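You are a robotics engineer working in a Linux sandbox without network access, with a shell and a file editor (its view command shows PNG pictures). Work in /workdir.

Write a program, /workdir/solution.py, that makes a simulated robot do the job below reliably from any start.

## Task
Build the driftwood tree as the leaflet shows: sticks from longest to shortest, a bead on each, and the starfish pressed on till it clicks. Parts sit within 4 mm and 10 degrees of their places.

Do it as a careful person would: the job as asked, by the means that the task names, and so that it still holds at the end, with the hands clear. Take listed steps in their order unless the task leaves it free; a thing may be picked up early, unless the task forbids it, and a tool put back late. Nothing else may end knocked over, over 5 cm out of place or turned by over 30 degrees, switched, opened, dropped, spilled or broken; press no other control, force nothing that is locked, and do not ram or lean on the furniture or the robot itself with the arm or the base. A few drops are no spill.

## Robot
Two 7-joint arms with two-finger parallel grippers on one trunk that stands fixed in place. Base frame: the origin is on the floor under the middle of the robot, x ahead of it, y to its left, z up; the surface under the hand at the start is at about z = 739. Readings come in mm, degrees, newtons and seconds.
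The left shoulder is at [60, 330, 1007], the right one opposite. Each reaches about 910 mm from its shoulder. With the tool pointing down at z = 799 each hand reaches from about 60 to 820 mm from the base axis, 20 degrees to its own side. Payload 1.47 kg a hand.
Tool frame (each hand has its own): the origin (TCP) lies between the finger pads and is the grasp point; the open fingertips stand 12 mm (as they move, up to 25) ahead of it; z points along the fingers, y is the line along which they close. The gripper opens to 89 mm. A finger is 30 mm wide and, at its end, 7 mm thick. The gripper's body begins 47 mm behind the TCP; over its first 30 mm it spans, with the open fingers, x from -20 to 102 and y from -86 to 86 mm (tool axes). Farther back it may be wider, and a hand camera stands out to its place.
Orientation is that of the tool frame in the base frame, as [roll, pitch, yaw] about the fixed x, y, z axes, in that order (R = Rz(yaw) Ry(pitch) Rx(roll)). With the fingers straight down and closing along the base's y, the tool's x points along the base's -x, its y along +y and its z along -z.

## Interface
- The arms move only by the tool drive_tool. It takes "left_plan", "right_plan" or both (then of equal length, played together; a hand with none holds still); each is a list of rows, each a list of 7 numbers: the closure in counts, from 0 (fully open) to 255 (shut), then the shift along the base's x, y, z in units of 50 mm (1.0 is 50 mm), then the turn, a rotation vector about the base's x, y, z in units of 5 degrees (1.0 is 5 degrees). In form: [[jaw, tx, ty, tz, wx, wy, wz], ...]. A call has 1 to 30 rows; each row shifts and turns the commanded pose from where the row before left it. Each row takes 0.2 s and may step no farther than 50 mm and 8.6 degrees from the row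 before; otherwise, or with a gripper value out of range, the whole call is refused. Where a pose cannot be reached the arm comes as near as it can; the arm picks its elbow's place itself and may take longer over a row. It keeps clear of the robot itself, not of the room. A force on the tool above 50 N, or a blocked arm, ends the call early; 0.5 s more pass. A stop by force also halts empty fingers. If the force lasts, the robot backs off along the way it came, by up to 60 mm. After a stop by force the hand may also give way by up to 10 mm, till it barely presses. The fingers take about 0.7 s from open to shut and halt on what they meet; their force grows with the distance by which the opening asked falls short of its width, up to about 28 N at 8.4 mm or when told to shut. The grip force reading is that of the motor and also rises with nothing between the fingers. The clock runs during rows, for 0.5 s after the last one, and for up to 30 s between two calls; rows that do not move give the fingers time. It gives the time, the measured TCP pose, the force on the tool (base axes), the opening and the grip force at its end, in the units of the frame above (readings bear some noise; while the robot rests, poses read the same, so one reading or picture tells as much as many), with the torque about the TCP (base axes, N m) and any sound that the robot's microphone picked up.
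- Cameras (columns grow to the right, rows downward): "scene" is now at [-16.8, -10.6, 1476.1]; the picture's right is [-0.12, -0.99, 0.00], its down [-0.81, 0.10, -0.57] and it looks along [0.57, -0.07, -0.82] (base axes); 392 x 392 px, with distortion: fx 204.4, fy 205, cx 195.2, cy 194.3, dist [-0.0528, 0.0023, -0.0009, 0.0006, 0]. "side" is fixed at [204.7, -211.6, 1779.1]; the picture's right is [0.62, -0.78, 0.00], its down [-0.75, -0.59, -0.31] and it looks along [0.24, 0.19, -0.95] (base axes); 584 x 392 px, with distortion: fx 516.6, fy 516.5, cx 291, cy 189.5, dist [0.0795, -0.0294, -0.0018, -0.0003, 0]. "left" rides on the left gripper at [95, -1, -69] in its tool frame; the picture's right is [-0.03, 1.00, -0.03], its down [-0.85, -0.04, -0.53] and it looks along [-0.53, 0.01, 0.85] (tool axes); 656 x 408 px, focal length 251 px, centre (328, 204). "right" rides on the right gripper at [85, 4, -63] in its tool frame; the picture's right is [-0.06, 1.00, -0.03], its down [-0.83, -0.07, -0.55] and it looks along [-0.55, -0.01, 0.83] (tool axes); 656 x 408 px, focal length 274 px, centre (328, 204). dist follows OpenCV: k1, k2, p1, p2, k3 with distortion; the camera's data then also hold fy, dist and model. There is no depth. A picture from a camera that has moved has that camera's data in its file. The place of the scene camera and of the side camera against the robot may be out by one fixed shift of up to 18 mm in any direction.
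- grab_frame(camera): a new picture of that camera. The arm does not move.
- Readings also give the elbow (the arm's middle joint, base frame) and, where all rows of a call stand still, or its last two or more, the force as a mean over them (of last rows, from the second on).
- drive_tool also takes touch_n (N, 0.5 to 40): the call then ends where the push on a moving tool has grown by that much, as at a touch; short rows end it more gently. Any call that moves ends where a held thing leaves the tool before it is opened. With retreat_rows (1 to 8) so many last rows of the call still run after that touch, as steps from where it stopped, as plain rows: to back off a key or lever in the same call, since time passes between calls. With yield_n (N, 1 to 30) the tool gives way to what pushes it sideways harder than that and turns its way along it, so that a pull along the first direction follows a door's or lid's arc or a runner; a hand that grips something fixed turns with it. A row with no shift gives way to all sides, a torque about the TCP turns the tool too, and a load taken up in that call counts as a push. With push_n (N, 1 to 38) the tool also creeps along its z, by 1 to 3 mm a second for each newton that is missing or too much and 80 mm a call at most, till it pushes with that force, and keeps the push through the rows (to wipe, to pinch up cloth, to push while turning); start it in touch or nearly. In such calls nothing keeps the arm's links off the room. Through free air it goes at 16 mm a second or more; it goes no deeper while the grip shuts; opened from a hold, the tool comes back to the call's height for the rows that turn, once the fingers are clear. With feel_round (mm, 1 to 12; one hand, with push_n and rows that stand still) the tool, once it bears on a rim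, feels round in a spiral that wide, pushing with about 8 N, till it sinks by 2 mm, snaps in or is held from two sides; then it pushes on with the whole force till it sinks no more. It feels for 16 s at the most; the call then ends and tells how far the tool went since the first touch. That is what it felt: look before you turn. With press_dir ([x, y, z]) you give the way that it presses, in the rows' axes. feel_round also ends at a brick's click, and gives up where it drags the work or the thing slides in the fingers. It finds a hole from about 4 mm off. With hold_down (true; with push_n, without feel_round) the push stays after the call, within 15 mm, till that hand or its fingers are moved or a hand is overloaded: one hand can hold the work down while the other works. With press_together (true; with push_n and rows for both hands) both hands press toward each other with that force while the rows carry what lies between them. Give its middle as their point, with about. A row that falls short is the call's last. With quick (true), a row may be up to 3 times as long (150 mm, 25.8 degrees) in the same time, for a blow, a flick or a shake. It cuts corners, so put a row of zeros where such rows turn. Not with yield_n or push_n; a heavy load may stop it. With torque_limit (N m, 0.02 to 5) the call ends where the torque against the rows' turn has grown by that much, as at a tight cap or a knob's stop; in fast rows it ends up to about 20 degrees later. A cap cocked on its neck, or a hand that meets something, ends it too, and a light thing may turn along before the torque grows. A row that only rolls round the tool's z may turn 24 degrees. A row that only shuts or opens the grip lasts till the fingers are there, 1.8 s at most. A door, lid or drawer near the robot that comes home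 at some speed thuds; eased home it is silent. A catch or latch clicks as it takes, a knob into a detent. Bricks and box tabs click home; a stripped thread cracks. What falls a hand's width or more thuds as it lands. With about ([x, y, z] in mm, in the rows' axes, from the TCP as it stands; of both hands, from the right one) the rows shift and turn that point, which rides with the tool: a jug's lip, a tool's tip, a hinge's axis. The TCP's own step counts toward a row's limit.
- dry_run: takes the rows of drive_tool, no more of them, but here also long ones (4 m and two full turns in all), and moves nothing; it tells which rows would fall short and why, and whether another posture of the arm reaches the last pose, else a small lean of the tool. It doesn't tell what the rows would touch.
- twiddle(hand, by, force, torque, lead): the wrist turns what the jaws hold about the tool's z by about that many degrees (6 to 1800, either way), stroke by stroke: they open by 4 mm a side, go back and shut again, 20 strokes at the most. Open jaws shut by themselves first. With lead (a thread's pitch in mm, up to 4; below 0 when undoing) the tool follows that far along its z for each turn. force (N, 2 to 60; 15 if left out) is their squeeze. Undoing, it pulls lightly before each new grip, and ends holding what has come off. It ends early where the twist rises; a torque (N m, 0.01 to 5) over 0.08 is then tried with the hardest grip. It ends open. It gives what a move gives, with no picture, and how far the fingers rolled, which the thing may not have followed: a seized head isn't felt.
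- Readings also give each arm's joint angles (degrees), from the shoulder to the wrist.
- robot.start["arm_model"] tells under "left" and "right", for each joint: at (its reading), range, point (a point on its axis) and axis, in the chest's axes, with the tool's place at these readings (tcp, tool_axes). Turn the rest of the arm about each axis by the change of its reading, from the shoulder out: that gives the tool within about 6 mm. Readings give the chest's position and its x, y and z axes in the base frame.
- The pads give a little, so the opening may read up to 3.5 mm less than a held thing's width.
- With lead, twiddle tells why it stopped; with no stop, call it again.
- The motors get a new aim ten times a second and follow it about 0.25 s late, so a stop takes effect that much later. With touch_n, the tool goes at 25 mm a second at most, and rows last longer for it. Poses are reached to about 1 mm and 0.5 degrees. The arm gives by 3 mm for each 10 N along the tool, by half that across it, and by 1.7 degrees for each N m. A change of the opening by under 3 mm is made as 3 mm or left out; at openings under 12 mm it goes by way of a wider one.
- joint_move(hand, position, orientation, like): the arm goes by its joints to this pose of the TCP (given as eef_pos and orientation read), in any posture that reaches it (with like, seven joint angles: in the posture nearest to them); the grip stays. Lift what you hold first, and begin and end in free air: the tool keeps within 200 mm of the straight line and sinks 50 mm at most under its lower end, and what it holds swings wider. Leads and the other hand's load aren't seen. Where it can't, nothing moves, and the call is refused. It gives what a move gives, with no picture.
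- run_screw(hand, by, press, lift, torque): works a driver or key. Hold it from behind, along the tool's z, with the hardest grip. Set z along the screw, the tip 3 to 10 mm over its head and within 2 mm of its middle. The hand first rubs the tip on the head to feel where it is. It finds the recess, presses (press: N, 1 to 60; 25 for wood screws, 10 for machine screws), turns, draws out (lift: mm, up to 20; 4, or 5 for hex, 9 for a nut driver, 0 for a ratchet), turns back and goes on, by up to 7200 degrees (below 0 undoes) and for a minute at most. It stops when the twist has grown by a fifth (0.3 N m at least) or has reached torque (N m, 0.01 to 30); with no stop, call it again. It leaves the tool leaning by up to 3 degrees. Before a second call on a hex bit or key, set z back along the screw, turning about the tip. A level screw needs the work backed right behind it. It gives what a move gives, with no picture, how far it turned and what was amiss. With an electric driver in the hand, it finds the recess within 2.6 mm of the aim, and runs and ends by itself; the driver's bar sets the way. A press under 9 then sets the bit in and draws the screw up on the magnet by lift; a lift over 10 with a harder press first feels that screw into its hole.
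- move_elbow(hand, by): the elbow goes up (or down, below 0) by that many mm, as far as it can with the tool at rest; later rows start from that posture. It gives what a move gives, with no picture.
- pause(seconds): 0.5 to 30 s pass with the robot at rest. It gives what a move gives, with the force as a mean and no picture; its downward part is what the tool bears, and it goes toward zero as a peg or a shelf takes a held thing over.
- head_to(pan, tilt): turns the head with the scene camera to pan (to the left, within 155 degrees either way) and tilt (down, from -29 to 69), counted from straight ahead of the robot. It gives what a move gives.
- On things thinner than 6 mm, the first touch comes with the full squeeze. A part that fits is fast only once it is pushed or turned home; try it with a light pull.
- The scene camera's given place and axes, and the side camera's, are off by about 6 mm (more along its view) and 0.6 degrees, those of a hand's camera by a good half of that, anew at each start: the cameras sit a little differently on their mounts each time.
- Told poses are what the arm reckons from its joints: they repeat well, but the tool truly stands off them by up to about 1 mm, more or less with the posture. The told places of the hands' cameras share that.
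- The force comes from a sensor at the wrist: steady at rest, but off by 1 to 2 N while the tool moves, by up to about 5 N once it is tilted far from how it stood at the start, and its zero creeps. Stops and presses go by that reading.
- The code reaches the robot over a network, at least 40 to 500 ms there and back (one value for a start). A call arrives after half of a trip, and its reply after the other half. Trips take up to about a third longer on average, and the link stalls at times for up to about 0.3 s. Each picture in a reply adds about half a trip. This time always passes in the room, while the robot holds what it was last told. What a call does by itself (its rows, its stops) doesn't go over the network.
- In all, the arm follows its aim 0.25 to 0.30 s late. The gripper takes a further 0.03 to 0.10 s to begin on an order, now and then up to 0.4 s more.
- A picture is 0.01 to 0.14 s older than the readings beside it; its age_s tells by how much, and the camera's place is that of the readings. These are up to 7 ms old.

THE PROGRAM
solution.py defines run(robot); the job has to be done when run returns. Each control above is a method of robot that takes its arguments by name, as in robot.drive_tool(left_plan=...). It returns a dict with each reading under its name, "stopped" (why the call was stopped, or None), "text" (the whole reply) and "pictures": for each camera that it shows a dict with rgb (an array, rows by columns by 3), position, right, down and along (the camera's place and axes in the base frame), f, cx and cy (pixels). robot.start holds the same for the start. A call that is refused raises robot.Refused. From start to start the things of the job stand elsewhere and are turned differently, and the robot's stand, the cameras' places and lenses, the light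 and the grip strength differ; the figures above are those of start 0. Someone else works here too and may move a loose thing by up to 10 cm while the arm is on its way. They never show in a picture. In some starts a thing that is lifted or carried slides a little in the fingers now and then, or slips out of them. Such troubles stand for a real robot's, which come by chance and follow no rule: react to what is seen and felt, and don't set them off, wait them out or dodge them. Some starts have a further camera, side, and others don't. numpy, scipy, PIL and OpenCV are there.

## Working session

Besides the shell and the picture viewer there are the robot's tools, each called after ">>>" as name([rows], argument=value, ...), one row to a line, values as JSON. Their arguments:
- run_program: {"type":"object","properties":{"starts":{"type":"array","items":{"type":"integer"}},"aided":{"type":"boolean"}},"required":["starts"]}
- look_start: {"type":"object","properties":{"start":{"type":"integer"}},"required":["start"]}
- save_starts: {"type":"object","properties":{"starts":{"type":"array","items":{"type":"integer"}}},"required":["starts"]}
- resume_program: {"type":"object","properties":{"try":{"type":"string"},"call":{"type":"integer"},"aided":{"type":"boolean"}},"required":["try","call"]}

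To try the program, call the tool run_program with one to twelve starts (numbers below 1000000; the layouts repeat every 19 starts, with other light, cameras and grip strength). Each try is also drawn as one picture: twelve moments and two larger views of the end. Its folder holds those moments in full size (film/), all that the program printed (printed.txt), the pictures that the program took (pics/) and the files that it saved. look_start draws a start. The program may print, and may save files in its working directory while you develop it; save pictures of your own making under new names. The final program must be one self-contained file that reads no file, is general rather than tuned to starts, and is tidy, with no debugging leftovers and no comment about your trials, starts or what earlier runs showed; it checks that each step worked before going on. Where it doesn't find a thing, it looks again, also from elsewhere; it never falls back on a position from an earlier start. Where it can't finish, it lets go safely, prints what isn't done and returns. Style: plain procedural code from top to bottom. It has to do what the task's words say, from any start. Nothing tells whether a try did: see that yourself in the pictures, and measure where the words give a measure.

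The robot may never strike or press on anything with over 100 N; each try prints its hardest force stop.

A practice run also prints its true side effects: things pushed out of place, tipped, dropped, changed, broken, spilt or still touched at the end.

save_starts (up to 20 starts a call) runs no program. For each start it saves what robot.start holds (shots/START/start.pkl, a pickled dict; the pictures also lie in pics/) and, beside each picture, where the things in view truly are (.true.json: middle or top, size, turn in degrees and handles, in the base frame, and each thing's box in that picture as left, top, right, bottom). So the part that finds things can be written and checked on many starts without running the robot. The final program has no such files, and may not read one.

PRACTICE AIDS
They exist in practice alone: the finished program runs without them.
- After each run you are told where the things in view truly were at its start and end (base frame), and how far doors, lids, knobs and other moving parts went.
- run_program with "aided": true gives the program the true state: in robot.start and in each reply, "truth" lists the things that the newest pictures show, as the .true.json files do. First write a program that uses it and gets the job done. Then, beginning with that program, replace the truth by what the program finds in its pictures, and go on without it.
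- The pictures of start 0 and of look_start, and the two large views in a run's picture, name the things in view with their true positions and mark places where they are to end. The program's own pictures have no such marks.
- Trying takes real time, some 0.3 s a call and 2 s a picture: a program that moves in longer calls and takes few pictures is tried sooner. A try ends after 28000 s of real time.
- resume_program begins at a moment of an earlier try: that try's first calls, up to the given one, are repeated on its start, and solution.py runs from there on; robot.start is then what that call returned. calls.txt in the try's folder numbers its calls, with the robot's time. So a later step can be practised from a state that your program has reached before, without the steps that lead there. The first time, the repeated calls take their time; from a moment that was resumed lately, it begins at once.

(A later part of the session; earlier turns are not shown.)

>>> run_program(starts=[0,1,2,3,4,5,6,7,8,9,10,11], aided=true)

```text
start 0: the program ran to its end; ended at 38 s after 22 calls; force stops 0; side effects: none; picture: runs/010_start0/film.png
truly, at the start (base frame, mm): stone tree base middle [559.0, -106.0, 862.0], turned -113.0 degrees; driftwood stick middle [625.0, 208.0, 747.0], turned -4.0 degrees; sea glass bead middle [446.0, -260.0, 745.0], turned -138.0 degrees; driftwood stick middle [437.0, 72.0, 747.0], turned -103.0 degrees; sea glass bead middle [578.0, -377.0, 745.0], turned -44.0 degrees; driftwood stick middle [528.0, 74.0, 747.0], turned -124.0 degrees; sea glass bead middle [377.0, -373.0, 745.0], turned -166.0 degrees; driftwood stick middle [622.0, -266.0, 747.0], turned -116.0 degrees; sea glass bead middle [455.0,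 -89.0, 745.0], turned 159.0 degrees; driftwood stick middle [364.0, 75.0, 747.0], turned -90.0 degrees; sea glass bead middle [665.0, -50.0, 745.0], turned -161.0 degrees; driftwood stick middle [470.0, -198.0, 747.0], turned 171.0 degrees; sea glass bead middle [656.0, -87.0, 745.0], turned 90.0 degrees; driftwood stick middle [660.0, 120.0, 747.0], turned 4.0 degrees; sea glass bead middle [671.0, -361.0, 745.0], turned 53.0 degrees; starfish topper middle [452.0, -313.0, 788.0], turned 10.0 degrees
truly, at the end (base frame, mm): stone tree base middle [559.0, -106.0, 862.0], turned -113.0 degrees; driftwood stick middle [625.0, 208.0, 747.0], turned -4.0 degrees; sea glass bead middle [446.0, -260.0, 745.0], turned -138.0 degrees; driftwood stick middle [437.0, 72.0, 747.0], turned -103.0 degrees; sea glass bead middle [578.0, -377.0, 745.0], turned -44.0 degrees; driftwood stick middle [528.0, 74.0, 747.0], turned -124.0 degrees; sea glass bead middle [377.0, -373.0, 745.0], turned -166.0 degrees; driftwood stick middle [622.0, -266.0, 747.0], turned -116.0 degrees; sea glass bead middle [455.0, -89.0, 745.0], turned 159.0 degrees; driftwood stick middle [364.0, 75.0, 747.0], turned -90.0 degrees; sea glass bead middle [665.0, -50.0, 745.0], turned -161.0 degrees; driftwood stick middle [470.0, -198.0, 747.0], turned 171.0 degrees; sea glass bead middle [656.0, -87.0, 745.0], turned 90.0 degrees; driftwood stick middle [660.0, 120.0, 747.0], turned 4.0 degrees; sea glass bead middle [671.0, -361.0, 745.0], turned 53.0 degrees; starfish topper middle [452.0, -313.0, 788.0], turned 10.0 degrees

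start 1: the program ran to its end; ended at 36 s after 22 calls; force stops 0; side effects: none; picture: runs/010_start1/film.png
truly, at the start (base frame, mm): stone tree base middle [490.0, 5.0, 860.0], turned 171.0 degrees; driftwood stick middle [583.0, 96.0, 744.0], turned 91.0 degrees; sea glass bead middle [395.0, -186.0, 742.0], turned -64.0 degrees; driftwood stick middle [453.0, 190.0, 744.0], turned -99.0 degrees; sea glass bead middle [347.0, -233.0, 742.0], turned 112.0 degrees; driftwood stick middle [333.0, 277.0, 744.0], turned 141.0 degrees; sea glass bead middle [357.0, -83.0, 742.0], turned -158.0 degrees; driftwood stick middle [596.0, -167.0, 744.0], turned -83.0 degrees; sea glass bead middle [609.0, -26.0, 742.0], turned 66.0 degrees; driftwood stick middle [298.0, 99.0, 744.0], turned 172.0 degrees; sea glass bead middle [447.0, -206.0, 742.0], turned -95.0 degrees; driftwood stick middle [545.0, 264.0, 744.0], turned -173.0 degrees; sea glass bead middle [297.0, -153.0, 742.0], turned -25.0 degrees; driftwood stick middle [435.0, -112.0, 744.0], turned 5.0 degrees; sea glass bead middle [378.0, -154.0, 742.0], turned 66.0 degrees; starfish topper middle [538.0, -243.0, 785.0], turned -56.0 degrees
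truly, at the end (base frame, mm): stone tree base middle [490.0, 5.0, 860.0], turned 171.0 degrees; driftwood stick middle [583.0, 96.0, 744.0], turned 91.0 degrees; sea glass bead middle [395.0, -186.0, 742.0], turned -64.0 degrees; driftwood stick middle [453.0, 190.0, 744.0], turned -99.0 degrees; sea glass bead middle [347.0, -233.0, 742.0], turned 112.0 degrees; driftwood stick middle [333.0, 277.0, 744.0], turned 141.0 degrees; sea glass bead middle [357.0, -83.0, 742.0], turned -158.0 degrees; driftwood stick middle [596.0, -167.0, 744.0], turned -83.0 degrees; sea glass bead middle [609.0, -26.0, 742.0], turned 66.0 degrees; driftwood stick middle [298.0, 99.0, 744.0], turned 172.0 degrees; driftwood stick middle [545.0, 264.0, 744.0], turned -173.0 degrees; sea glass bead middle [297.0, -153.0, 742.0], turned -25.0 degrees; driftwood stick middle [435.0, -112.0, 744.0], turned 5.0 degrees; sea glass bead middle [378.0, -154.0, 742.0], turned 66.0 degrees; starfish topper middle [538.0, -243.0, 785.0], turned -56.0 degrees; tin middle [406.0, 440.0, 748.0], turned -168.0 degrees

start 2: the program ran to its end; ended at 36 s after 22 calls; force stops 0; side effects: none; picture: runs/010_start2/film.png
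truly, at the start (base frame, mm): stone tree base middle [541.0, 76.0, 865.0], turned -90.0 degrees; driftwood stick middle [332.0, 225.0, 749.0], turned -96.0 degrees; sea glass bead middle [504.0, -191.0, 746.0], turned 91.0 degrees; driftwood stick middle [499.0, 246.0, 749.0], turned -86.0 degrees; sea glass bead middle [372.0, -76.0, 746.0], turned 83.0 degrees; driftwood stick middle [666.0, -139.0, 749.0], turned -88.0 degrees; sea glass bead middle [315.0, 95.0, 746.0], turned 178.0 degrees; driftwood stick middle [595.0, -142.0, 749.0], turned 89.0 degrees; sea glass bead middle [444.0, -12.0, 746.0], turned 29.0 degrees; driftwood stick middle [631.0, 268.0, 748.0], turned 103.0 degrees; sea glass bead middle [437.0, 83.0, 746.0], turned -79.0 degrees; driftwood stick middle [446.0, 186.0, 749.0], turned -61.0 degrees; sea glass bead middle [405.0, -148.0, 746.0], turned -122.0 degrees; driftwood stick middle [587.0, 237.0, 749.0], turned -80.0 degrees; sea glass bead middle [389.0, -265.0, 746.0], turned 50.0 degrees; starfish topper middle [535.0, -91.0, 790.0], turned 58.0 degrees
truly, at the end (base frame, mm): stone tree base middle [541.0, 76.0, 865.0], turned -90.0 degrees; driftwood stick middle [332.0, 225.0, 749.0], turned -96.0 degrees; driftwood stick middle [499.0, 246.0, 749.0], turned -86.0 degrees; sea glass bead middle [372.0, -76.0, 746.0], turned 83.0 degrees; driftwood stick middle [666.0, -139.0, 749.0], turned -88.0 degrees; sea glass bead middle [315.0, 95.0, 746.0], turned 178.0 degrees; driftwood stick middle [595.0, -142.0, 749.0], turned 89.0 degrees; sea glass bead middle [444.0, -12.0, 746.0], turned 29.0 degrees; driftwood stick middle [631.0, 268.0, 748.0], turned 103.0 degrees; sea glass bead middle [437.0, 83.0, 746.0],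 turned -79.0 degrees; driftwood stick middle [446.0, 186.0, 749.0], turned -61.0 degrees; sea glass bead middle [405.0, -148.0, 746.0], turned -122.0 degrees; driftwood stick middle [587.0, 237.0, 749.0], turned -80.0 degrees; sea glass bead middle [389.0, -265.0, 746.0], turned 50.0 degrees; starfish topper middle [535.0, -91.0, 790.0], turned 58.0 degrees; tin middle [375.0, 446.0, 753.0], turned 148.0 degrees

start 3: the program ran to its end; ended at 31 s after 22 calls; force stops 0; side effects: none; picture: runs/010_start3/film.png
truly, at the start (base frame, mm): stone tree base middle [485.0, 62.0, 867.0], turned -79.0 degrees; driftwood stick middle [448.0, 260.0, 751.0], turned -67.0 degrees; sea glass bead middle [365.0, -135.0, 749.0], turned 126.0 degrees; driftwood stick middle [298.0, 220.0, 751.0], turned -76.0 degrees; sea glass bead middle [343.0, 12.0, 749.0], turned -63.0 degrees; driftwood stick middle [581.0, -144.0, 751.0], turned 107.0 degrees; sea glass bead middle [317.0, -105.0, 749.0], turned -34.0 degrees; driftwood stick middle [566.0, 283.0, 751.0], turned 107.0 degrees; sea glass bead middle [245.0, 107.0, 749.0], turned -61.0 degrees; driftwood stick middle [372.0, 181.0, 751.0], turned -84.0 degrees; sea glass bead middle [431.0, -167.0, 749.0], turned -44.0 degrees; driftwood stick middle [502.0, -81.0, 751.0], turned 93.0 degrees; sea glass bead middle [333.0, 57.0, 749.0], turned 14.0 degrees; driftwood stick middle [517.0, 293.0, 751.0], turned -86.0 degrees; sea glass bead middle [368.0, -54.0, 749.0], turned -95.0 degrees; starfish topper middle [519.0, -195.0, 792.0], turned -157.0 degrees
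truly, at the end (base frame, mm): stone tree base middle [485.0, 62.0, 867.0], turned -79.0 degrees; driftwood stick middle [448.0, 260.0, 751.0], turned -67.0 degrees; sea glass bead middle [365.0, -135.0, 749.0], turned 126.0 degrees; driftwood stick middle [298.0, 220.0, 751.0], turned -76.0 degrees; sea glass bead middle [343.0, 12.0, 749.0], turned -63.0 degrees; driftwood stick middle [581.0, -144.0, 751.0], turned 107.0 degrees; sea glass bead middle [317.0, -105.0, 749.0], turned -34.0 degrees; driftwood stick middle [566.0, 283.0, 751.0], turned 107.0 degrees; sea glass bead middle [245.0, 107.0, 749.0], turned -61.0 degrees; driftwood stick middle [372.0, 181.0, 751.0], turned -84.0 degrees; sea glass bead middle [431.0, -167.0, 749.0], turned -44.0 degrees; driftwood stick middle [502.0, -81.0, 751.0], turned 93.0 degrees; sea glass bead middle [333.0, 57.0, 749.0], turned 14.0 degrees; driftwood stick middle [517.0, 293.0, 751.0], turned -86.0 degrees; sea glass bead middle [368.0, -54.0, 749.0], turned -95.0 degrees; starfish topper middle [519.0, -195.0, 792.0], turned -157.0 degrees

start 4: the program ran to its end; ended at 31 s after 22 calls; force stops 0; side effects: none; picture: runs/010_start4/film.png
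truly, at the start (base frame, mm): stone tree base middle [428.0, -10.0, 868.0], turned -16.0 degrees; driftwood stick middle [287.0, 235.0, 755.0], turned -96.0 degrees; sea glass bead middle [396.0, -120.0, 752.0], turned 130.0 degrees; driftwood stick middle [555.0, 175.0, 755.0], turned 78.0 degrees; sea glass bead middle [263.0, -73.0, 752.0], turned 177.0 degrees; driftwood stick middle [459.0, 167.0, 755.0], turned -74.0 degrees; sea glass bead middle [361.0, 137.0, 752.0], turned 66.0 degrees; driftwood stick middle [575.0, 335.0, 755.0], turned -170.0 degrees; sea glass bead middle [388.0, 177.0, 752.0], turned 116.0 degrees; driftwood stick middle [561.0, -166.0, 755.0], turned -72.0 degrees; sea glass bead middle [313.0, -150.0, 752.0], turned -77.0 degrees; driftwood stick middle [318.0, 68.0, 755.0], turned 90.0 degrees; sea glass bead middle [264.0, -252.0, 752.0], turned -8.0 degrees; driftwood stick middle [438.0, -174.0, 755.0], turned 87.0 degrees; sea glass bead middle [361.0, -181.0, 752.0], turned -93.0 degrees; starfish topper middle [502.0, -228.0, 795.0], turned 18.0 degrees
truly, at the end (base frame, mm): stone tree base middle [428.0, -10.0, 868.0], turned -16.0 degrees; driftwood stick middle [287.0, 235.0, 755.0], turned -96.0 degrees; sea glass bead middle [396.0, -120.0, 752.0], turned 130.0 degrees; driftwood stick middle [555.0, 175.0, 755.0], turned 78.0 degrees; sea glass bead middle [263.0, -73.0, 752.0], turned 177.0 degrees; driftwood stick middle [459.0, 167.0, 755.0], turned -74.0 degrees; sea glass bead middle [361.0, 137.0, 752.0], turned 66.0 degrees; driftwood stick middle [575.0, 335.0, 755.0], turned -170.0 degrees; sea glass bead middle [388.0, 177.0, 752.0], turned 116.0 degrees; driftwood stick middle [561.0, -166.0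, 755.0], turned -72.0 degrees; sea glass bead middle [313.0, -150.0, 752.0], turned -77.0 degrees; driftwood stick middle [318.0, 68.0, 755.0], turned 90.0 degrees; sea glass bead middle [264.0, -252.0, 752.0], turned -8.0 degrees; driftwood stick middle [438.0, -174.0, 755.0], turned 87.0 degrees; sea glass bead middle [361.0, -181.0, 752.0], turned -93.0 degrees; starfish topper middle [502.0, -228.0, 795.0], turned 18.0 degrees

start 5: the program ran to its end; ended at 31 s after 22 calls; force stops 0; side effects: none; picture: runs/010_start5/film.png
truly, at the start (base frame, mm): stone tree base middle [545.0, 29.0, 887.0], turned -78.0 degrees; driftwood stick middle [501.0, 245.0, 757.0], turned -70.0 degrees; sea glass bead middle [382.0, -182.0, 754.0], turned -87.0 degrees; driftwood stick middle [347.0, 219.0, 757.0], turned -96.0 degrees; sea glass bead middle [328.0, -220.0, 754.0], turned 121.0 degrees; driftwood stick middle [434.0, 205.0, 757.0], turned 85.0 degrees; sea glass bead middle [378.0, 100.0, 754.0], turned -154.0 degrees; driftwood stick middle [660.0, -69.0, 757.0], turned -89.0 degrees; sea glass bead middle [496.0, -92.0, 754.0], turned 178.0 degrees; driftwood stick middle [640.0, 347.0, 757.0], turned 8.0 degrees; sea glass bead middle [330.0, -62.0, 754.0], turned 76.0 degrees; driftwood stick middle [437.0, -18.0, 757.0], turned -75.0 degrees; sea glass bead middle [473.0, -181.0, 754.0], turned -47.0 degrees; driftwood stick middle [628.0, 76.0, 757.0], turned 110.0 degrees; sea glass bead middle [389.0, -109.0, 754.0], turned 142.0 degrees; starfish topper middle [556.0, -182.0, 803.0], turned -164.0 degrees
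truly, at the end (base frame, mm): stone tree base middle [545.0, 29.0, 887.0], turned -78.0 degrees; driftwood stick middle [501.0, 245.0, 757.0], turned -70.0 degrees; sea glass bead middle [382.0, -182.0, 754.0], turned -87.0 degrees; driftwood stick middle [347.0, 219.0, 757.0], turned -96.0 degrees; sea glass bead middle [328.0, -220.0, 754.0], turned 121.0 degrees; driftwood stick middle [434.0, 205.0, 757.0], turned 85.0 degrees; sea glass bead middle [378.0, 100.0, 754.0], turned -154.0 degrees; driftwood stick middle [660.0, -69.0, 757.0], turned -89.0 degrees; sea glass bead middle [496.0, -92.0, 754.0], turned 178.0 degrees; driftwood stick middle [640.0, 347.0, 757.0], turned 8.0 degrees; sea glass bead middle [330.0, -62.0, 754.0], turned 76.0 degrees; driftwood stick middle [437.0, -18.0, 757.0], turned -75.0 degrees; sea glass bead middle [473.0, -181.0, 754.0], turned -47.0 degrees; driftwood stick middle [628.0, 76.0, 757.0], turned 110.0 degrees; sea glass bead middle [389.0, -109.0, 754.0], turned 142.0 degrees; starfish topper middle [556.0, -182.0, 803.0], turned -164.0 degrees

start 6: the program ran to its end; ended at 38 s after 22 calls; force stops 0; side effects: none; picture: runs/010_start6/film.png
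truly, at the start (base frame, mm): stone tree base middle [483.0, 0.0, 860.0], turned -122.0 degrees; driftwood stick middle [388.0, 280.0, 744.0], turned 84.0 degrees; sea glass bead middle [305.0, -255.0, 741.0], turned -110.0 degrees; driftwood stick middle [584.0, 139.0, 744.0], turned 68.0 degrees; sea glass bead middle [350.0, -75.0, 741.0], turned 108.0 degrees; driftwood stick middle [519.0, 239.0, 744.0], turned 63.0 degrees; sea glass bead middle [461.0, -282.0, 741.0], turned 140.0 degrees; driftwood stick middle [594.0, -75.0, 744.0], turned -96.0 degrees; sea glass bead middle [324.0, -172.0, 741.0], turned 28.0 degrees; driftwood stick middle [448.0, 204.0, 744.0], turned -88.0 degrees; sea glass bead middle [411.0, -144.0, 741.0], turned 47.0 degrees; driftwood stick middle [332.0, 260.0, 744.0], turned -79.0 degrees; sea glass bead middle [361.0, 139.0, 741.0], turned -63.0 degrees; driftwood stick middle [511.0, -163.0, 744.0], turned 104.0 degrees; sea glass bead middle [335.0, 38.0, 741.0], turned -178.0 degrees; starfish topper middle [577.0, -250.0, 785.0], turned 19.0 degrees
truly, at the end (base frame, mm): stone tree base middle [483.0, 0.0, 860.0], turned -122.0 degrees; driftwood stick middle [388.0, 280.0, 744.0], turned 84.0 degrees; sea glass bead middle [305.0, -255.0, 741.0], turned -110.0 degrees; driftwood stick middle [584.0, 139.0, 744.0], turned 68.0 degrees; sea glass bead middle [350.0, -75.0, 741.0], turned 108.0 degrees; driftwood stick middle [519.0, 239.0, 744.0], turned 63.0 degrees; sea glass bead middle [461.0, -282.0, 741.0], turned 140.0 degrees; driftwood stick middle [594.0, -75.0, 744.0], turned -96.0 degrees; sea glass bead middle [324.0, -172.0, 741.0], turned 28.0 degrees; driftwood stick middle [448.0, 204.0, 744.0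], turned -88.0 degrees; sea glass bead middle [411.0, -144.0, 741.0], turned 47.0 degrees; driftwood stick middle [332.0, 260.0, 744.0], turned -79.0 degrees; sea glass bead middle [361.0, 139.0, 741.0], turned -63.0 degrees; driftwood stick middle [511.0, -163.0, 744.0], turned 104.0 degrees; sea glass bead middle [335.0, 38.0, 741.0], turned -178.0 degrees; starfish topper middle [577.0, -250.0, 785.0], turned 19.0 degrees

start 7: the program ran to its end; ended at 38 s after 22 calls; force stops 0; side effects: none; picture: runs/010_start7/film.png
truly, at the start (base frame, mm): stone tree base middle [535.0, 101.0, 852.0], turned -86.0 degrees; driftwood stick middle [487.0, 344.0, 739.0], turned -95.0 degrees; sea glass bead middle [426.0, -37.0, 737.0], turned -58.0 degrees; driftwood stick middle [372.0, 331.0, 739.0], turned -7.0 degrees; sea glass bead middle [312.0, 191.0, 737.0], turned -20.0 degrees; driftwood stick middle [622.0, -96.0, 739.0], turned 106.0 degrees; sea glass bead middle [378.0, 224.0, 737.0], turned -94.0 degrees; driftwood stick middle [649.0, 369.0, 739.0], turned 164.0 degrees; sea glass bead middle [373.0, -82.0, 737.0], turned -108.0 degrees; driftwood stick middle [423.0, 70.0, 739.0], turned 118.0 degrees; sea glass bead middle [410.0, -123.0, 737.0], turned -52.0 degrees; driftwood stick middle [356.0, -15.0, 739.0], turned -12.0 degrees; sea glass bead middle [484.0, -115.0, 737.0], turned -56.0 degrees; driftwood stick middle [572.0, 255.0, 739.0], turned -128.0 degrees; sea glass bead middle [372.0, -146.0, 737.0], turned -9.0 degrees; starfish topper middle [577.0, -114.0, 779.0], turned -121.0 degrees
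truly, at the end (base frame, mm): stone tree base middle [535.0, 101.0, 852.0], turned -86.0 degrees; driftwood stick middle [487.0, 344.0, 739.0], turned -95.0 degrees; sea glass bead middle [426.0, -37.0, 737.0], turned -58.0 degrees; driftwood stick middle [372.0, 331.0, 739.0], turned -7.0 degrees; sea glass bead middle [312.0, 191.0, 737.0], turned -20.0 degrees; driftwood stick middle [622.0, -96.0, 739.0], turned 106.0 degrees; sea glass bead middle [378.0, 224.0, 737.0], turned -94.0 degrees; driftwood stick middle [649.0, 369.0, 739.0], turned 164.0 degrees; sea glass bead middle [373.0, -82.0, 737.0], turned -108.0 degrees; driftwood stick middle [423.0, 70.0, 739.0], turned 118.0 degrees; sea glass bead middle [410.0, -123.0, 737.0], turned -52.0 degrees; driftwood stick middle [356.0, -15.0, 739.0], turned -12.0 degrees; sea glass bead middle [484.0, -115.0, 737.0], turned -56.0 degrees; driftwood stick middle [572.0, 255.0, 739.0], turned -128.0 degrees; sea glass bead middle [372.0, -146.0, 737.0], turned -9.0 degrees; starfish topper middle [577.0, -114.0, 779.0], turned -121.0 degrees

start 8: the program ran to its end; ended at 28 s after 22 calls; force stops 0; side effects: none; picture: runs/010_start8/film.png
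truly, at the start (base frame, mm): stone tree base middle [462.0, 175.0, 858.0], turned -160.0 degrees; driftwood stick middle [326.0, 272.0, 739.0], turned -87.0 degrees; sea glass bead middle [364.0, 102.0, 737.0], turned -124.0 degrees; driftwood stick middle [267.0, 273.0, 739.0], turned 89.0 degrees; sea glass bead middle [734.0, -63.0, 737.0], turned -32.0 degrees; driftwood stick middle [570.0, -22.0, 739.0], turned -100.0 degrees; sea glass bead middle [346.0, -96.0, 737.0], turned -133.0 degrees; driftwood stick middle [550.0, 428.0, 739.0], turned -78.0 degrees; sea glass bead middle [610.0, 173.0, 737.0], turned 67.0 degrees; driftwood stick middle [393.0, 346.0, 739.0], turned -93.0 degrees; sea glass bead middle [395.0, 26.0, 737.0], turned -65.0 degrees; driftwood stick middle [465.0, 13.0, 739.0], turned -130.0 degrees; sea glass bead middle [389.0, -92.0, 737.0], turned 173.0 degrees; driftwood stick middle [587.0, 238.0, 739.0], turned -97.0 degrees; sea glass bead middle [323.0, -41.0, 737.0], turned -131.0 degrees; starfish topper middle [500.0, -91.0, 781.0], turned 31.0 degrees
truly, at the end (base frame, mm): stone tree base middle [462.0, 175.0, 858.0], turned -160.0 degrees; driftwood stick middle [326.0, 272.0, 739.0], turned -87.0 degrees; sea glass bead middle [364.0, 102.0, 737.0], turned -124.0 degrees; driftwood stick middle [267.0, 273.0, 739.0], turned 89.0 degrees; sea glass bead middle [734.0, -63.0, 737.0], turned -32.0 degrees; driftwood stick middle [570.0, -22.0, 739.0], turned -100.0 degrees; sea glass bead middle [346.0, -96.0, 737.0], turned -133.0 degrees; driftwood stick middle [550.0, 428.0, 739.0], turned -78.0 degrees; sea glass bead middle [610.0, 173.0, 737.0], turned 67.0 degrees; driftwood stick middle [393.0, 346.0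, 739.0], turned -93.0 degrees; sea glass bead middle [395.0, 26.0, 737.0], turned -65.0 degrees; driftwood stick middle [465.0, 13.0, 739.0], turned -130.0 degrees; sea glass bead middle [389.0, -92.0, 737.0], turned 173.0 degrees; driftwood stick middle [587.0, 238.0, 739.0], turned -97.0 degrees; sea glass bead middle [323.0, -41.0, 737.0], turned -131.0 degrees; starfish topper middle [500.0, -91.0, 781.0], turned 31.0 degrees

start 9: the program ran to its end; ended at 38 s after 22 calls; force stops 0; side effects: none; picture: runs/010_start9/film.png
truly, at the start (base frame, mm): stone tree base middle [467.0, 77.0, 876.0], turned -110.0 degrees; driftwood stick middle [454.0, 302.0, 746.0], turned -88.0 degrees; sea glass bead middle [385.0, -112.0, 743.0], turned 38.0 degrees; driftwood stick middle [617.0, -28.0, 746.0], turned -76.0 degrees; sea glass bead middle [350.0, -180.0, 743.0], turned -7.0 degrees; driftwood stick middle [602.0, 311.0, 746.0], turned -94.0 degrees; sea glass bead middle [474.0, -208.0, 743.0], turned 55.0 degrees; driftwood stick middle [351.0, 150.0, 746.0], turned 92.0 degrees; sea glass bead middle [375.0, -43.0, 743.0], turned 106.0 degrees; driftwood stick middle [574.0, -65.0, 746.0], turned -83.0 degrees; sea glass bead middle [330.0, -127.0, 743.0], turned -118.0 degrees; driftwood stick middle [308.0, 362.0, 746.0], turned 153.0 degrees; sea glass bead middle [462.0, -27.0, 743.0], turned -114.0 degrees; driftwood stick middle [544.0, 221.0, 746.0], turned -106.0 degrees; sea glass bead middle [353.0, 30.0, 743.0], turned 120.0 degrees; starfish topper middle [483.0, -133.0, 792.0], turned -80.0 degrees
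truly, at the end (base frame, mm): stone tree base middle [467.0, 77.0, 876.0], turned -110.0 degrees; driftwood stick middle [454.0, 302.0, 746.0], turned -88.0 degrees; sea glass bead middle [385.0, -112.0, 743.0], turned 38.0 degrees; driftwood stick middle [617.0, -28.0, 746.0], turned -76.0 degrees; sea glass bead middle [350.0, -180.0, 743.0], turned -7.0 degrees; driftwood stick middle [602.0, 311.0, 746.0], turned -94.0 degrees; sea glass bead middle [474.0, -208.0, 743.0], turned 55.0 degrees; driftwood stick middle [351.0, 150.0, 746.0], turned 92.0 degrees; sea glass bead middle [375.0, -43.0, 743.0], turned 106.0 degrees; driftwood stick middle [574.0, -65.0, 746.0], turned -83.0 degrees; sea glass bead middle [330.0, -127.0, 743.0], turned -118.0 degrees; driftwood stick middle [308.0, 362.0, 746.0], turned 153.0 degrees; sea glass bead middle [462.0, -27.0, 743.0], turned -114.0 degrees; driftwood stick middle [544.0, 221.0, 746.0], turned -106.0 degrees; sea glass bead middle [353.0, 30.0, 743.0], turned 120.0 degrees; starfish topper middle [483.0, -133.0, 792.0], turned -80.0 degrees

start 10: the program ran to its end; ended at 24 s after 22 calls; force stops 0; side effects: none; picture: runs/010_start10/film.png
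truly, at the start (base frame, mm): stone tree base middle [517.0, -43.0, 873.0], turned -106.0 degrees; driftwood stick middle [339.0, 198.0, 745.0], turned -88.0 degrees; sea glass bead middle [455.0, -170.0, 742.0], turned -180.0 degrees; driftwood stick middle [622.0, -185.0, 745.0], turned -91.0 degrees; sea glass bead middle [394.0, -172.0, 742.0], turned -21.0 degrees; driftwood stick middle [477.0, 195.0, 745.0], turned 84.0 degrees; sea glass bead middle [355.0, -214.0, 742.0], turned -127.0 degrees; driftwood stick middle [583.0, 252.0, 745.0], turned 86.0 degrees; sea glass bead middle [465.0, -228.0, 742.0], turned -37.0 degrees; driftwood stick middle [308.0, -54.0, 745.0], turned 130.0 degrees; sea glass bead middle [611.0, 7.0, 742.0], turned 77.0 degrees; driftwood stick middle [411.0, -34.0, 745.0], turned -87.0 degrees; sea glass bead middle [333.0, -256.0, 742.0], turned 170.0 degrees; driftwood stick middle [391.0, 153.0, 745.0], turned 80.0 degrees; sea glass bead middle [424.0, -137.0, 742.0], turned 37.0 degrees; starfish topper middle [511.0, -245.0, 790.0], turned 171.0 degrees
truly, at the end (base frame, mm): stone tree base middle [517.0, -43.0, 873.0], turned -106.0 degrees; driftwood stick middle [339.0, 198.0, 745.0], turned -88.0 degrees; sea glass bead middle [455.0, -170.0, 742.0], turned -180.0 degrees; driftwood stick middle [622.0, -185.0, 745.0], turned -91.0 degrees; sea glass bead middle [394.0, -172.0, 742.0], turned -21.0 degrees; driftwood stick middle [477.0, 195.0, 745.0], turned 84.0 degrees; sea glass bead middle [355.0, -214.0, 742.0], turned -127.0 degrees; driftwood stick middle [583.0, 252.0, 745.0], turned 86.0 degrees; sea glass bead middle [465.0, -228.0, 742.0], turned -37.0 degrees; driftwood stick middle [308.0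, -54.0, 745.0], turned 130.0 degrees; sea glass bead middle [611.0, 7.0, 742.0], turned 77.0 degrees; driftwood stick middle [411.0, -34.0, 745.0], turned -87.0 degrees; sea glass bead middle [333.0, -256.0, 742.0], turned 170.0 degrees; driftwood stick middle [391.0, 153.0, 745.0], turned 80.0 degrees; sea glass bead middle [424.0, -137.0, 742.0], turned 37.0 degrees; starfish topper middle [511.0, -245.0, 790.0], turned 171.0 degrees

start 11: the program ran to its end; ended at 31 s after 22 calls; force stops 0; side effects: none; picture: runs/010_start11/film.png
truly, at the start (base frame, mm): stone tree base middle [620.0, 84.0, 879.0], turned -69.0 degrees; driftwood stick middle [721.0, 305.0, 753.0], turned 85.0 degrees; sea glass bead middle [449.0, -133.0, 750.0], turned 108.0 degrees; driftwood stick middle [442.0, 217.0, 753.0], turned -90.0 degrees; sea glass bead middle [392.0, -106.0, 750.0], turned -147.0 degrees; driftwood stick middle [612.0, 302.0, 753.0], turned 99.0 degrees; sea glass bead middle [459.0, -204.0, 750.0], turned 7.0 degrees; driftwood stick middle [655.0, -164.0, 753.0], turned 107.0 degrees; sea glass bead middle [705.0, 11.0, 750.0], turned 59.0 degrees; driftwood stick middle [520.0, 235.0, 753.0], turned -90.0 degrees; sea glass bead middle [503.0, 111.0, 750.0], turned -86.0 degrees; driftwood stick middle [464.0, 20.0, 753.0], turned -88.0 degrees; sea glass bead middle [498.0, -190.0, 750.0], turned 58.0 degrees; driftwood stick middle [529.0, -76.0, 753.0], turned 4.0 degrees; sea glass bead middle [400.0, -5.0, 750.0], turned 102.0 degrees; starfish topper middle [594.0, -189.0, 798.0], turned 64.0 degrees
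truly, at the end (base frame, mm): stone tree base middle [620.0, 84.0, 879.0], turned -69.0 degrees; driftwood stick middle [721.0, 305.0, 753.0], turned 85.0 degrees; sea glass bead middle [449.0, -133.0, 750.0], turned 108.0 degrees; driftwood stick middle [442.0, 217.0, 753.0], turned -90.0 degrees; sea glass bead middle [392.0, -106.0, 750.0], turned -147.0 degrees; driftwood stick middle [612.0, 302.0, 753.0], turned 99.0 degrees; sea glass bead middle [459.0, -204.0, 750.0], turned 7.0 degrees; driftwood stick middle [655.0, -164.0, 753.0], turned 107.0 degrees; sea glass bead middle [705.0, 11.0, 750.0], turned 59.0 degrees; driftwood stick middle [520.0, 235.0, 753.0], turned -90.0 degrees; sea glass bead middle [503.0, 111.0, 750.0], turned -86.0 degrees; driftwood stick middle [464.0, 20.0, 753.0], turned -88.0 degrees; sea glass bead middle [498.0, -190.0, 750.0], turned 58.0 degrees; driftwood stick middle [529.0, -76.0, 753.0], turned 4.0 degrees; sea glass bead middle [400.0, -5.0, 750.0], turned 102.0 degrees; starfish topper middle [594.0, -189.0, 798.0], turned 64.0 degrees
```

```bash
cd /workdir; ls; cat dev/util.py; cat dev/lib2.py; cat solution.py; cat dev/show.py; cat dev/tr.py
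```

```text
dev
pics
runs
shots
solution.py
start0
view
import json,glob,pickle,numpy as np,cv2
def truth(i):
    T={}
    for f in glob.glob(f'/workdir/shots/{i}/pics/*.true.json'):
        for t in json.load(open(f))['things']:
            T[(t['name'],tuple(t['centre']))]=t
    return sorted(T.values(),key=lambda t:(t['name'],-t['size'][0]))
def start(i): return pickle.load(open(f'/workdir/shots/{i}/start.pkl','rb'))
def ray(p,u,v):
    K=np.array([[p['f'],0,p['cx']],[0,p.get('fy',p['f']),p['cy']],[0,0,1.]])
    x,y=cv2.undistortPoints(np.array([[[u,v]]],float),K,np.array(p.get('dist',[0]*5),float))[0,0]
    d=np.array(p['along'])+x*np.array(p['right'])+y*np.array(p['down'])
    return np.array(p['position']),d/np.linalg.norm(d)
def tri(rs):
    A=sum(np.eye(3)-np.outer(d,d) for o,d in rs);b=sum((np.eye(3)-np.outer(d,d))@o for o,d in rs)
    return np.linalg.solve(A,b)
def proj(p,X):
    d=np.asarray(X,float)-p['position']; z=d@p['along']
    return np.stack([p['cx']+p['f']*(d@p['right'])/z,p['cy']+p['f']*(d@p['down'])/z],-1)
def plane(p,o,a,b,ra,rb,s):
    A,B=np.meshgrid(np.arange(ra[0],ra[1],1/s),np.arange(rb[0],rb[1],1/s))
    uv=proj(p,np.array(o)+A[...,None]*np.array(a)+B[...,None]*np.array(b)).astype(np.float32)
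    return cv2.remap(p['rgb'][:,:,::-1].copy(),uv[...,0],uv[...,1],cv2.INTER_CUBIC)
def ld(f):
    r,q=pickle.load(open(f,'rb'));return list(r['pictures'].values())[0],q
def grid(im,ra,rb,s,st=10):
    o=im.copy()
    for x in range(ra[0],ra[1],st):
        cv2.line(o,(int((x-ra[0])*s),0),(int((x-ra[0])*s),9999),(0,0,255) if x==0 else (0,255,255),1)
    for x in range(rb[0],rb[1],st):
        cv2.line(o,(0,int((x-rb[0])*s)),(9999,int((x-rb[0])*s)),(0,0,255) if x==0 else (0,255,255),1)
    return cv2.addWeighted(o,.35,im,.65,0)
import numpy as np, cv2, pickle, time
from scipy.spatial.transform import Rotation as Rot
S={};CMD={};ANG={'left':(-180,0),'right':(180,0)}
LOG=open('log.txt','w')
def log(*a): print(*a,file=LOG,flush=True)
def note(r):
    S['r']=r; return r
def pose(h):
    r=S['r']; return np.array(r[h+'_eef_pos'],float), Rot.from_euler('xyz',r[h+'_orientation'],degrees=True).as_matrix()
def att(hd,t): return Rot.from_euler('ZY',[hd,-t],degrees=True).as_matrix()@np.diag([1.,-1,-1])
def rep(tag,h,p,R):
    r=S['r'];p1,R1=pose(h)
    log(tag,h[0],np.round(p,1),'err',np.round(p1-p,1),np.round(Rot.from_matrix(R1@R.T).as_rotvec(degrees=True),1),'F',r[h+'_contact_force'],'w',r[h+'_gripper_width'],np.round(r[h+'_joint angles']).astype(int),r['time_s'],(r['stopped'] or '')[:90],{k:v for k,v in r.items() if not k.startswith(('left_','right_','chest','head','truth','pict','text','time','stopped')) and 'joints allow' not in k} or '')
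def move(robot,h,p,a=None,jaw=None,step=40,still=0,**kw):
    if jaw is not None: S[h]=jaw
    jaw=S.get(h,0)
    p0,R0=CMD.get(h) or pose(h)
    a0=np.array(ANG[h],float); a=a0 if a is None else np.array(a,float)
    p=np.array(p,float); d=p-p0
    n=int(max(1,np.ceil(np.linalg.norm(d)/step),np.ceil(np.linalg.norm(a-a0)/7.5)))
    rows=[]
    for k in range(n):
        R=att(*(a0+(a-a0)*(k+1)/n)); rows.append([jaw,*(d/n/50),*(Rot.from_matrix(R@R0.T).as_rotvec(degrees=True)/5)]);R0=R
    rows+=[[jaw,0,0,0,0,0,0]]*still
    rows=[[float(x) for x in r] for r in rows]
    CMD[h]=(p,R);ANG[h]=a
    while rows:
        r=note(robot.drive_tool(**{h+'_plan':rows[:30]},**kw)); rows=rows[30:]
        if r['stopped']: CMD[h]=(np.array([p[0],p[1],pose(h)[0][2]]),R);break
    rep('mv',h,p,R)
    return r
def snap(robot,c,name):
    r=robot.grab_frame(camera=c)
    pickle.dump((r,S['r']),open(name+'.pkl','wb'))
    log(name,[(t['name'][:12],t['centre'],t['yaw'],t['tilt']) for t in r.get('truth',[]) if t['centre'][2]>765])
    return r
Z=np.array([0,0,1.])
def hz(hd): return np.array([np.cos(np.radians(hd)),np.sin(np.radians(hd)),0])
import numpy as np, cv2, pickle, time
from scipy.spatial.transform import Rotation as Rot
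S={};CMD={};ANG={'left':(-180,0),'right':(180,0)}
LOG=open('log.txt','w')
def log(*a): print(*a,file=LOG,flush=True)
def note(r):
    S['r']=r; return r
def pose(h):
    r=S['r']; return np.array(r[h+'_eef_pos'],float), Rot.from_euler('xyz',r[h+'_orientation'],degrees=True).as_matrix()
def att(hd,t): return Rot.from_euler('ZY',[hd,-t],degrees=True).as_matrix()@np.diag([1.,-1,-1])
def rep(tag,h,p,R):
    r=S['r'];p1,R1=pose(h)
    log(tag,h[0],np.round(p,1),'err',np.round(p1-p,1),np.round(Rot.from_matrix(R1@R.T).as_rotvec(degrees=True),1),'F',r[h+'_contact_force'],'w',r[h+'_gripper_width'],np.round(r[h+'_joint angles']).astype(int),r['time_s'],(r['stopped'] or '')[:90],{k:v for k,v in r.items() if not k.startswith(('left_','right_','chest','head','truth','pict','text','time','stopped')) and 'joints allow' not in k} or '')
def move(robot,h,p,a=None,jaw=None,step=40,still=0,**kw):
    if jaw is not None: S[h]=jaw
    jaw=S.get(h,0)
    p0,R0=CMD.get(h) or pose(h)
    a0=np.array(ANG[h],float); a=a0 if a is None else np.array(a,float)
    p=np.array(p,float); d=p-p0
    n=int(max(1,np.ceil(np.linalg.norm(d)/step),np.ceil(np.linalg.norm(a-a0)/7.5)))
    rows=[]
    for k in range(n):
        R=att(*(a0+(a-a0)*(k+1)/n)); rows.append([jaw,*(d/n/50),*(Rot.from_matrix(R@R0.T).as_rotvec(degrees=True)/5)]);R0=R
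    rows+=[[jaw,0,0,0,0,0,0]]*still
    rows=[[float(x) for x in r] for r in rows]
    CMD[h]=(p,R);ANG[h]=a
    while rows:
        r=note(robot.drive_tool(**{h+'_plan':rows[:30]},**kw)); rows=rows[30:]
        if r['stopped']: CMD[h]=(np.array([p[0],p[1],pose(h)[0][2]]),R);break
    rep('mv',h,p,R)
    return r
def snap(robot,c,name):
    r=robot.grab_frame(camera=c)
    pickle.dump((r,S['r']),open(name+'.pkl','wb'))
    log(name,[(t['name'][:12],t['centre'],t['yaw'],t['tilt']) for t in r.get('truth',[]) if t['centre'][2]>765])
    return r
Z=np.array([0,0,1.])
def hz(hd): return np.array([np.cos(np.radians(hd)),np.sin(np.radians(hd)),0])
def run(robot):
    note(robot.start)
    C=np.array([-15,0,25.])
    for h in('left','right'):
        p=pose(h)[0];p[2]=1110;move(robot,h,p)
    move(robot,'right',[370,-400,1110],(130,20))
    for h,sg in(('left',1),('right',-1)):
        for k,(x,y,hd,t) in enumerate([(400,230,-120,22),(430,70,-60,42),(560,230,0,32),(380,330,50,32)]):
            move(robot,h,np.array([x,sg*y,1075])-att(sg*hd,t)@C,(sg*hd,t),still=1);robot.grab_frame(camera=h)
        if h=='left': move(robot,h,[400,470,1100],(0,25))
    T=[t for t in robot.start['truth'] if 'base' in t['name']][0]['centre']
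    move(robot,h,np.array([T[0]+20,T[1],1075])-att(0,62)@C,(0,62),still=1);robot.grab_frame(camera=h)
import pickle,sys,numpy as np,cv2
out=sys.argv[1]; sc=float(sys.argv[2]); nc=int(sys.argv[3]); ims=[]
for f in sys.argv[4:]:
    if f.endswith('pkl'):
        r=pickle.load(open(f,'rb'))[0]; im=list(r['pictures'].values())[0]['rgb'][::-1,::-1,::-1].copy()
    else: im=cv2.imread(f)
    im=cv2.resize(im,None,fx=sc,fy=sc,interpolation=cv2.INTER_CUBIC if sc>=1 else cv2.INTER_AREA)
    cv2.putText(im,f.split('/')[-1],(5,15),0,0.5,(0,255,255),1);ims.append(im)
H=max(i.shape[0] for i in ims);W=max(i.shape[1] for i in ims)
ims=[cv2.copyMakeBorder(i,0,H-i.shape[0],0,W-i.shape[1],0) for i in ims]
while len(ims)%nc: ims.append(ims[0]*0)
cv2.imwrite(out,np.vstack([np.hstack(ims[k:k+nc]) for k in range(0,len(ims),nc)]))
import json,glob,sys,pickle
for i in sys.argv[1:]:
    T={}
    for f in glob.glob(f'shots/{i}/pics/*.true.json'):
        for t in json.load(open(f))['things']:
            T[(t['name'],tuple(t['centre']))]=t
    d=pickle.load(open(f'shots/{i}/start.pkl','rb'))
    print('start',i,d['left_eef_pos'],d['right_eef_pos'],{c:(p['rgb'].shape,p['f'],p.get('dist')) for c,p in d['pictures'].items() if c in('left','right')})
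    for k in sorted(T,key=lambda k:(k[0],-T[k]['size'][0])):
        t=T[k];print('  ',t['name'],t['centre'],t['size'],t['yaw'],t['tilt'],t['foot_top_z'],{a:b for a,b in t.items() if a not in('name','centre','size','yaw','tilt','foot_top_z','box')})
```

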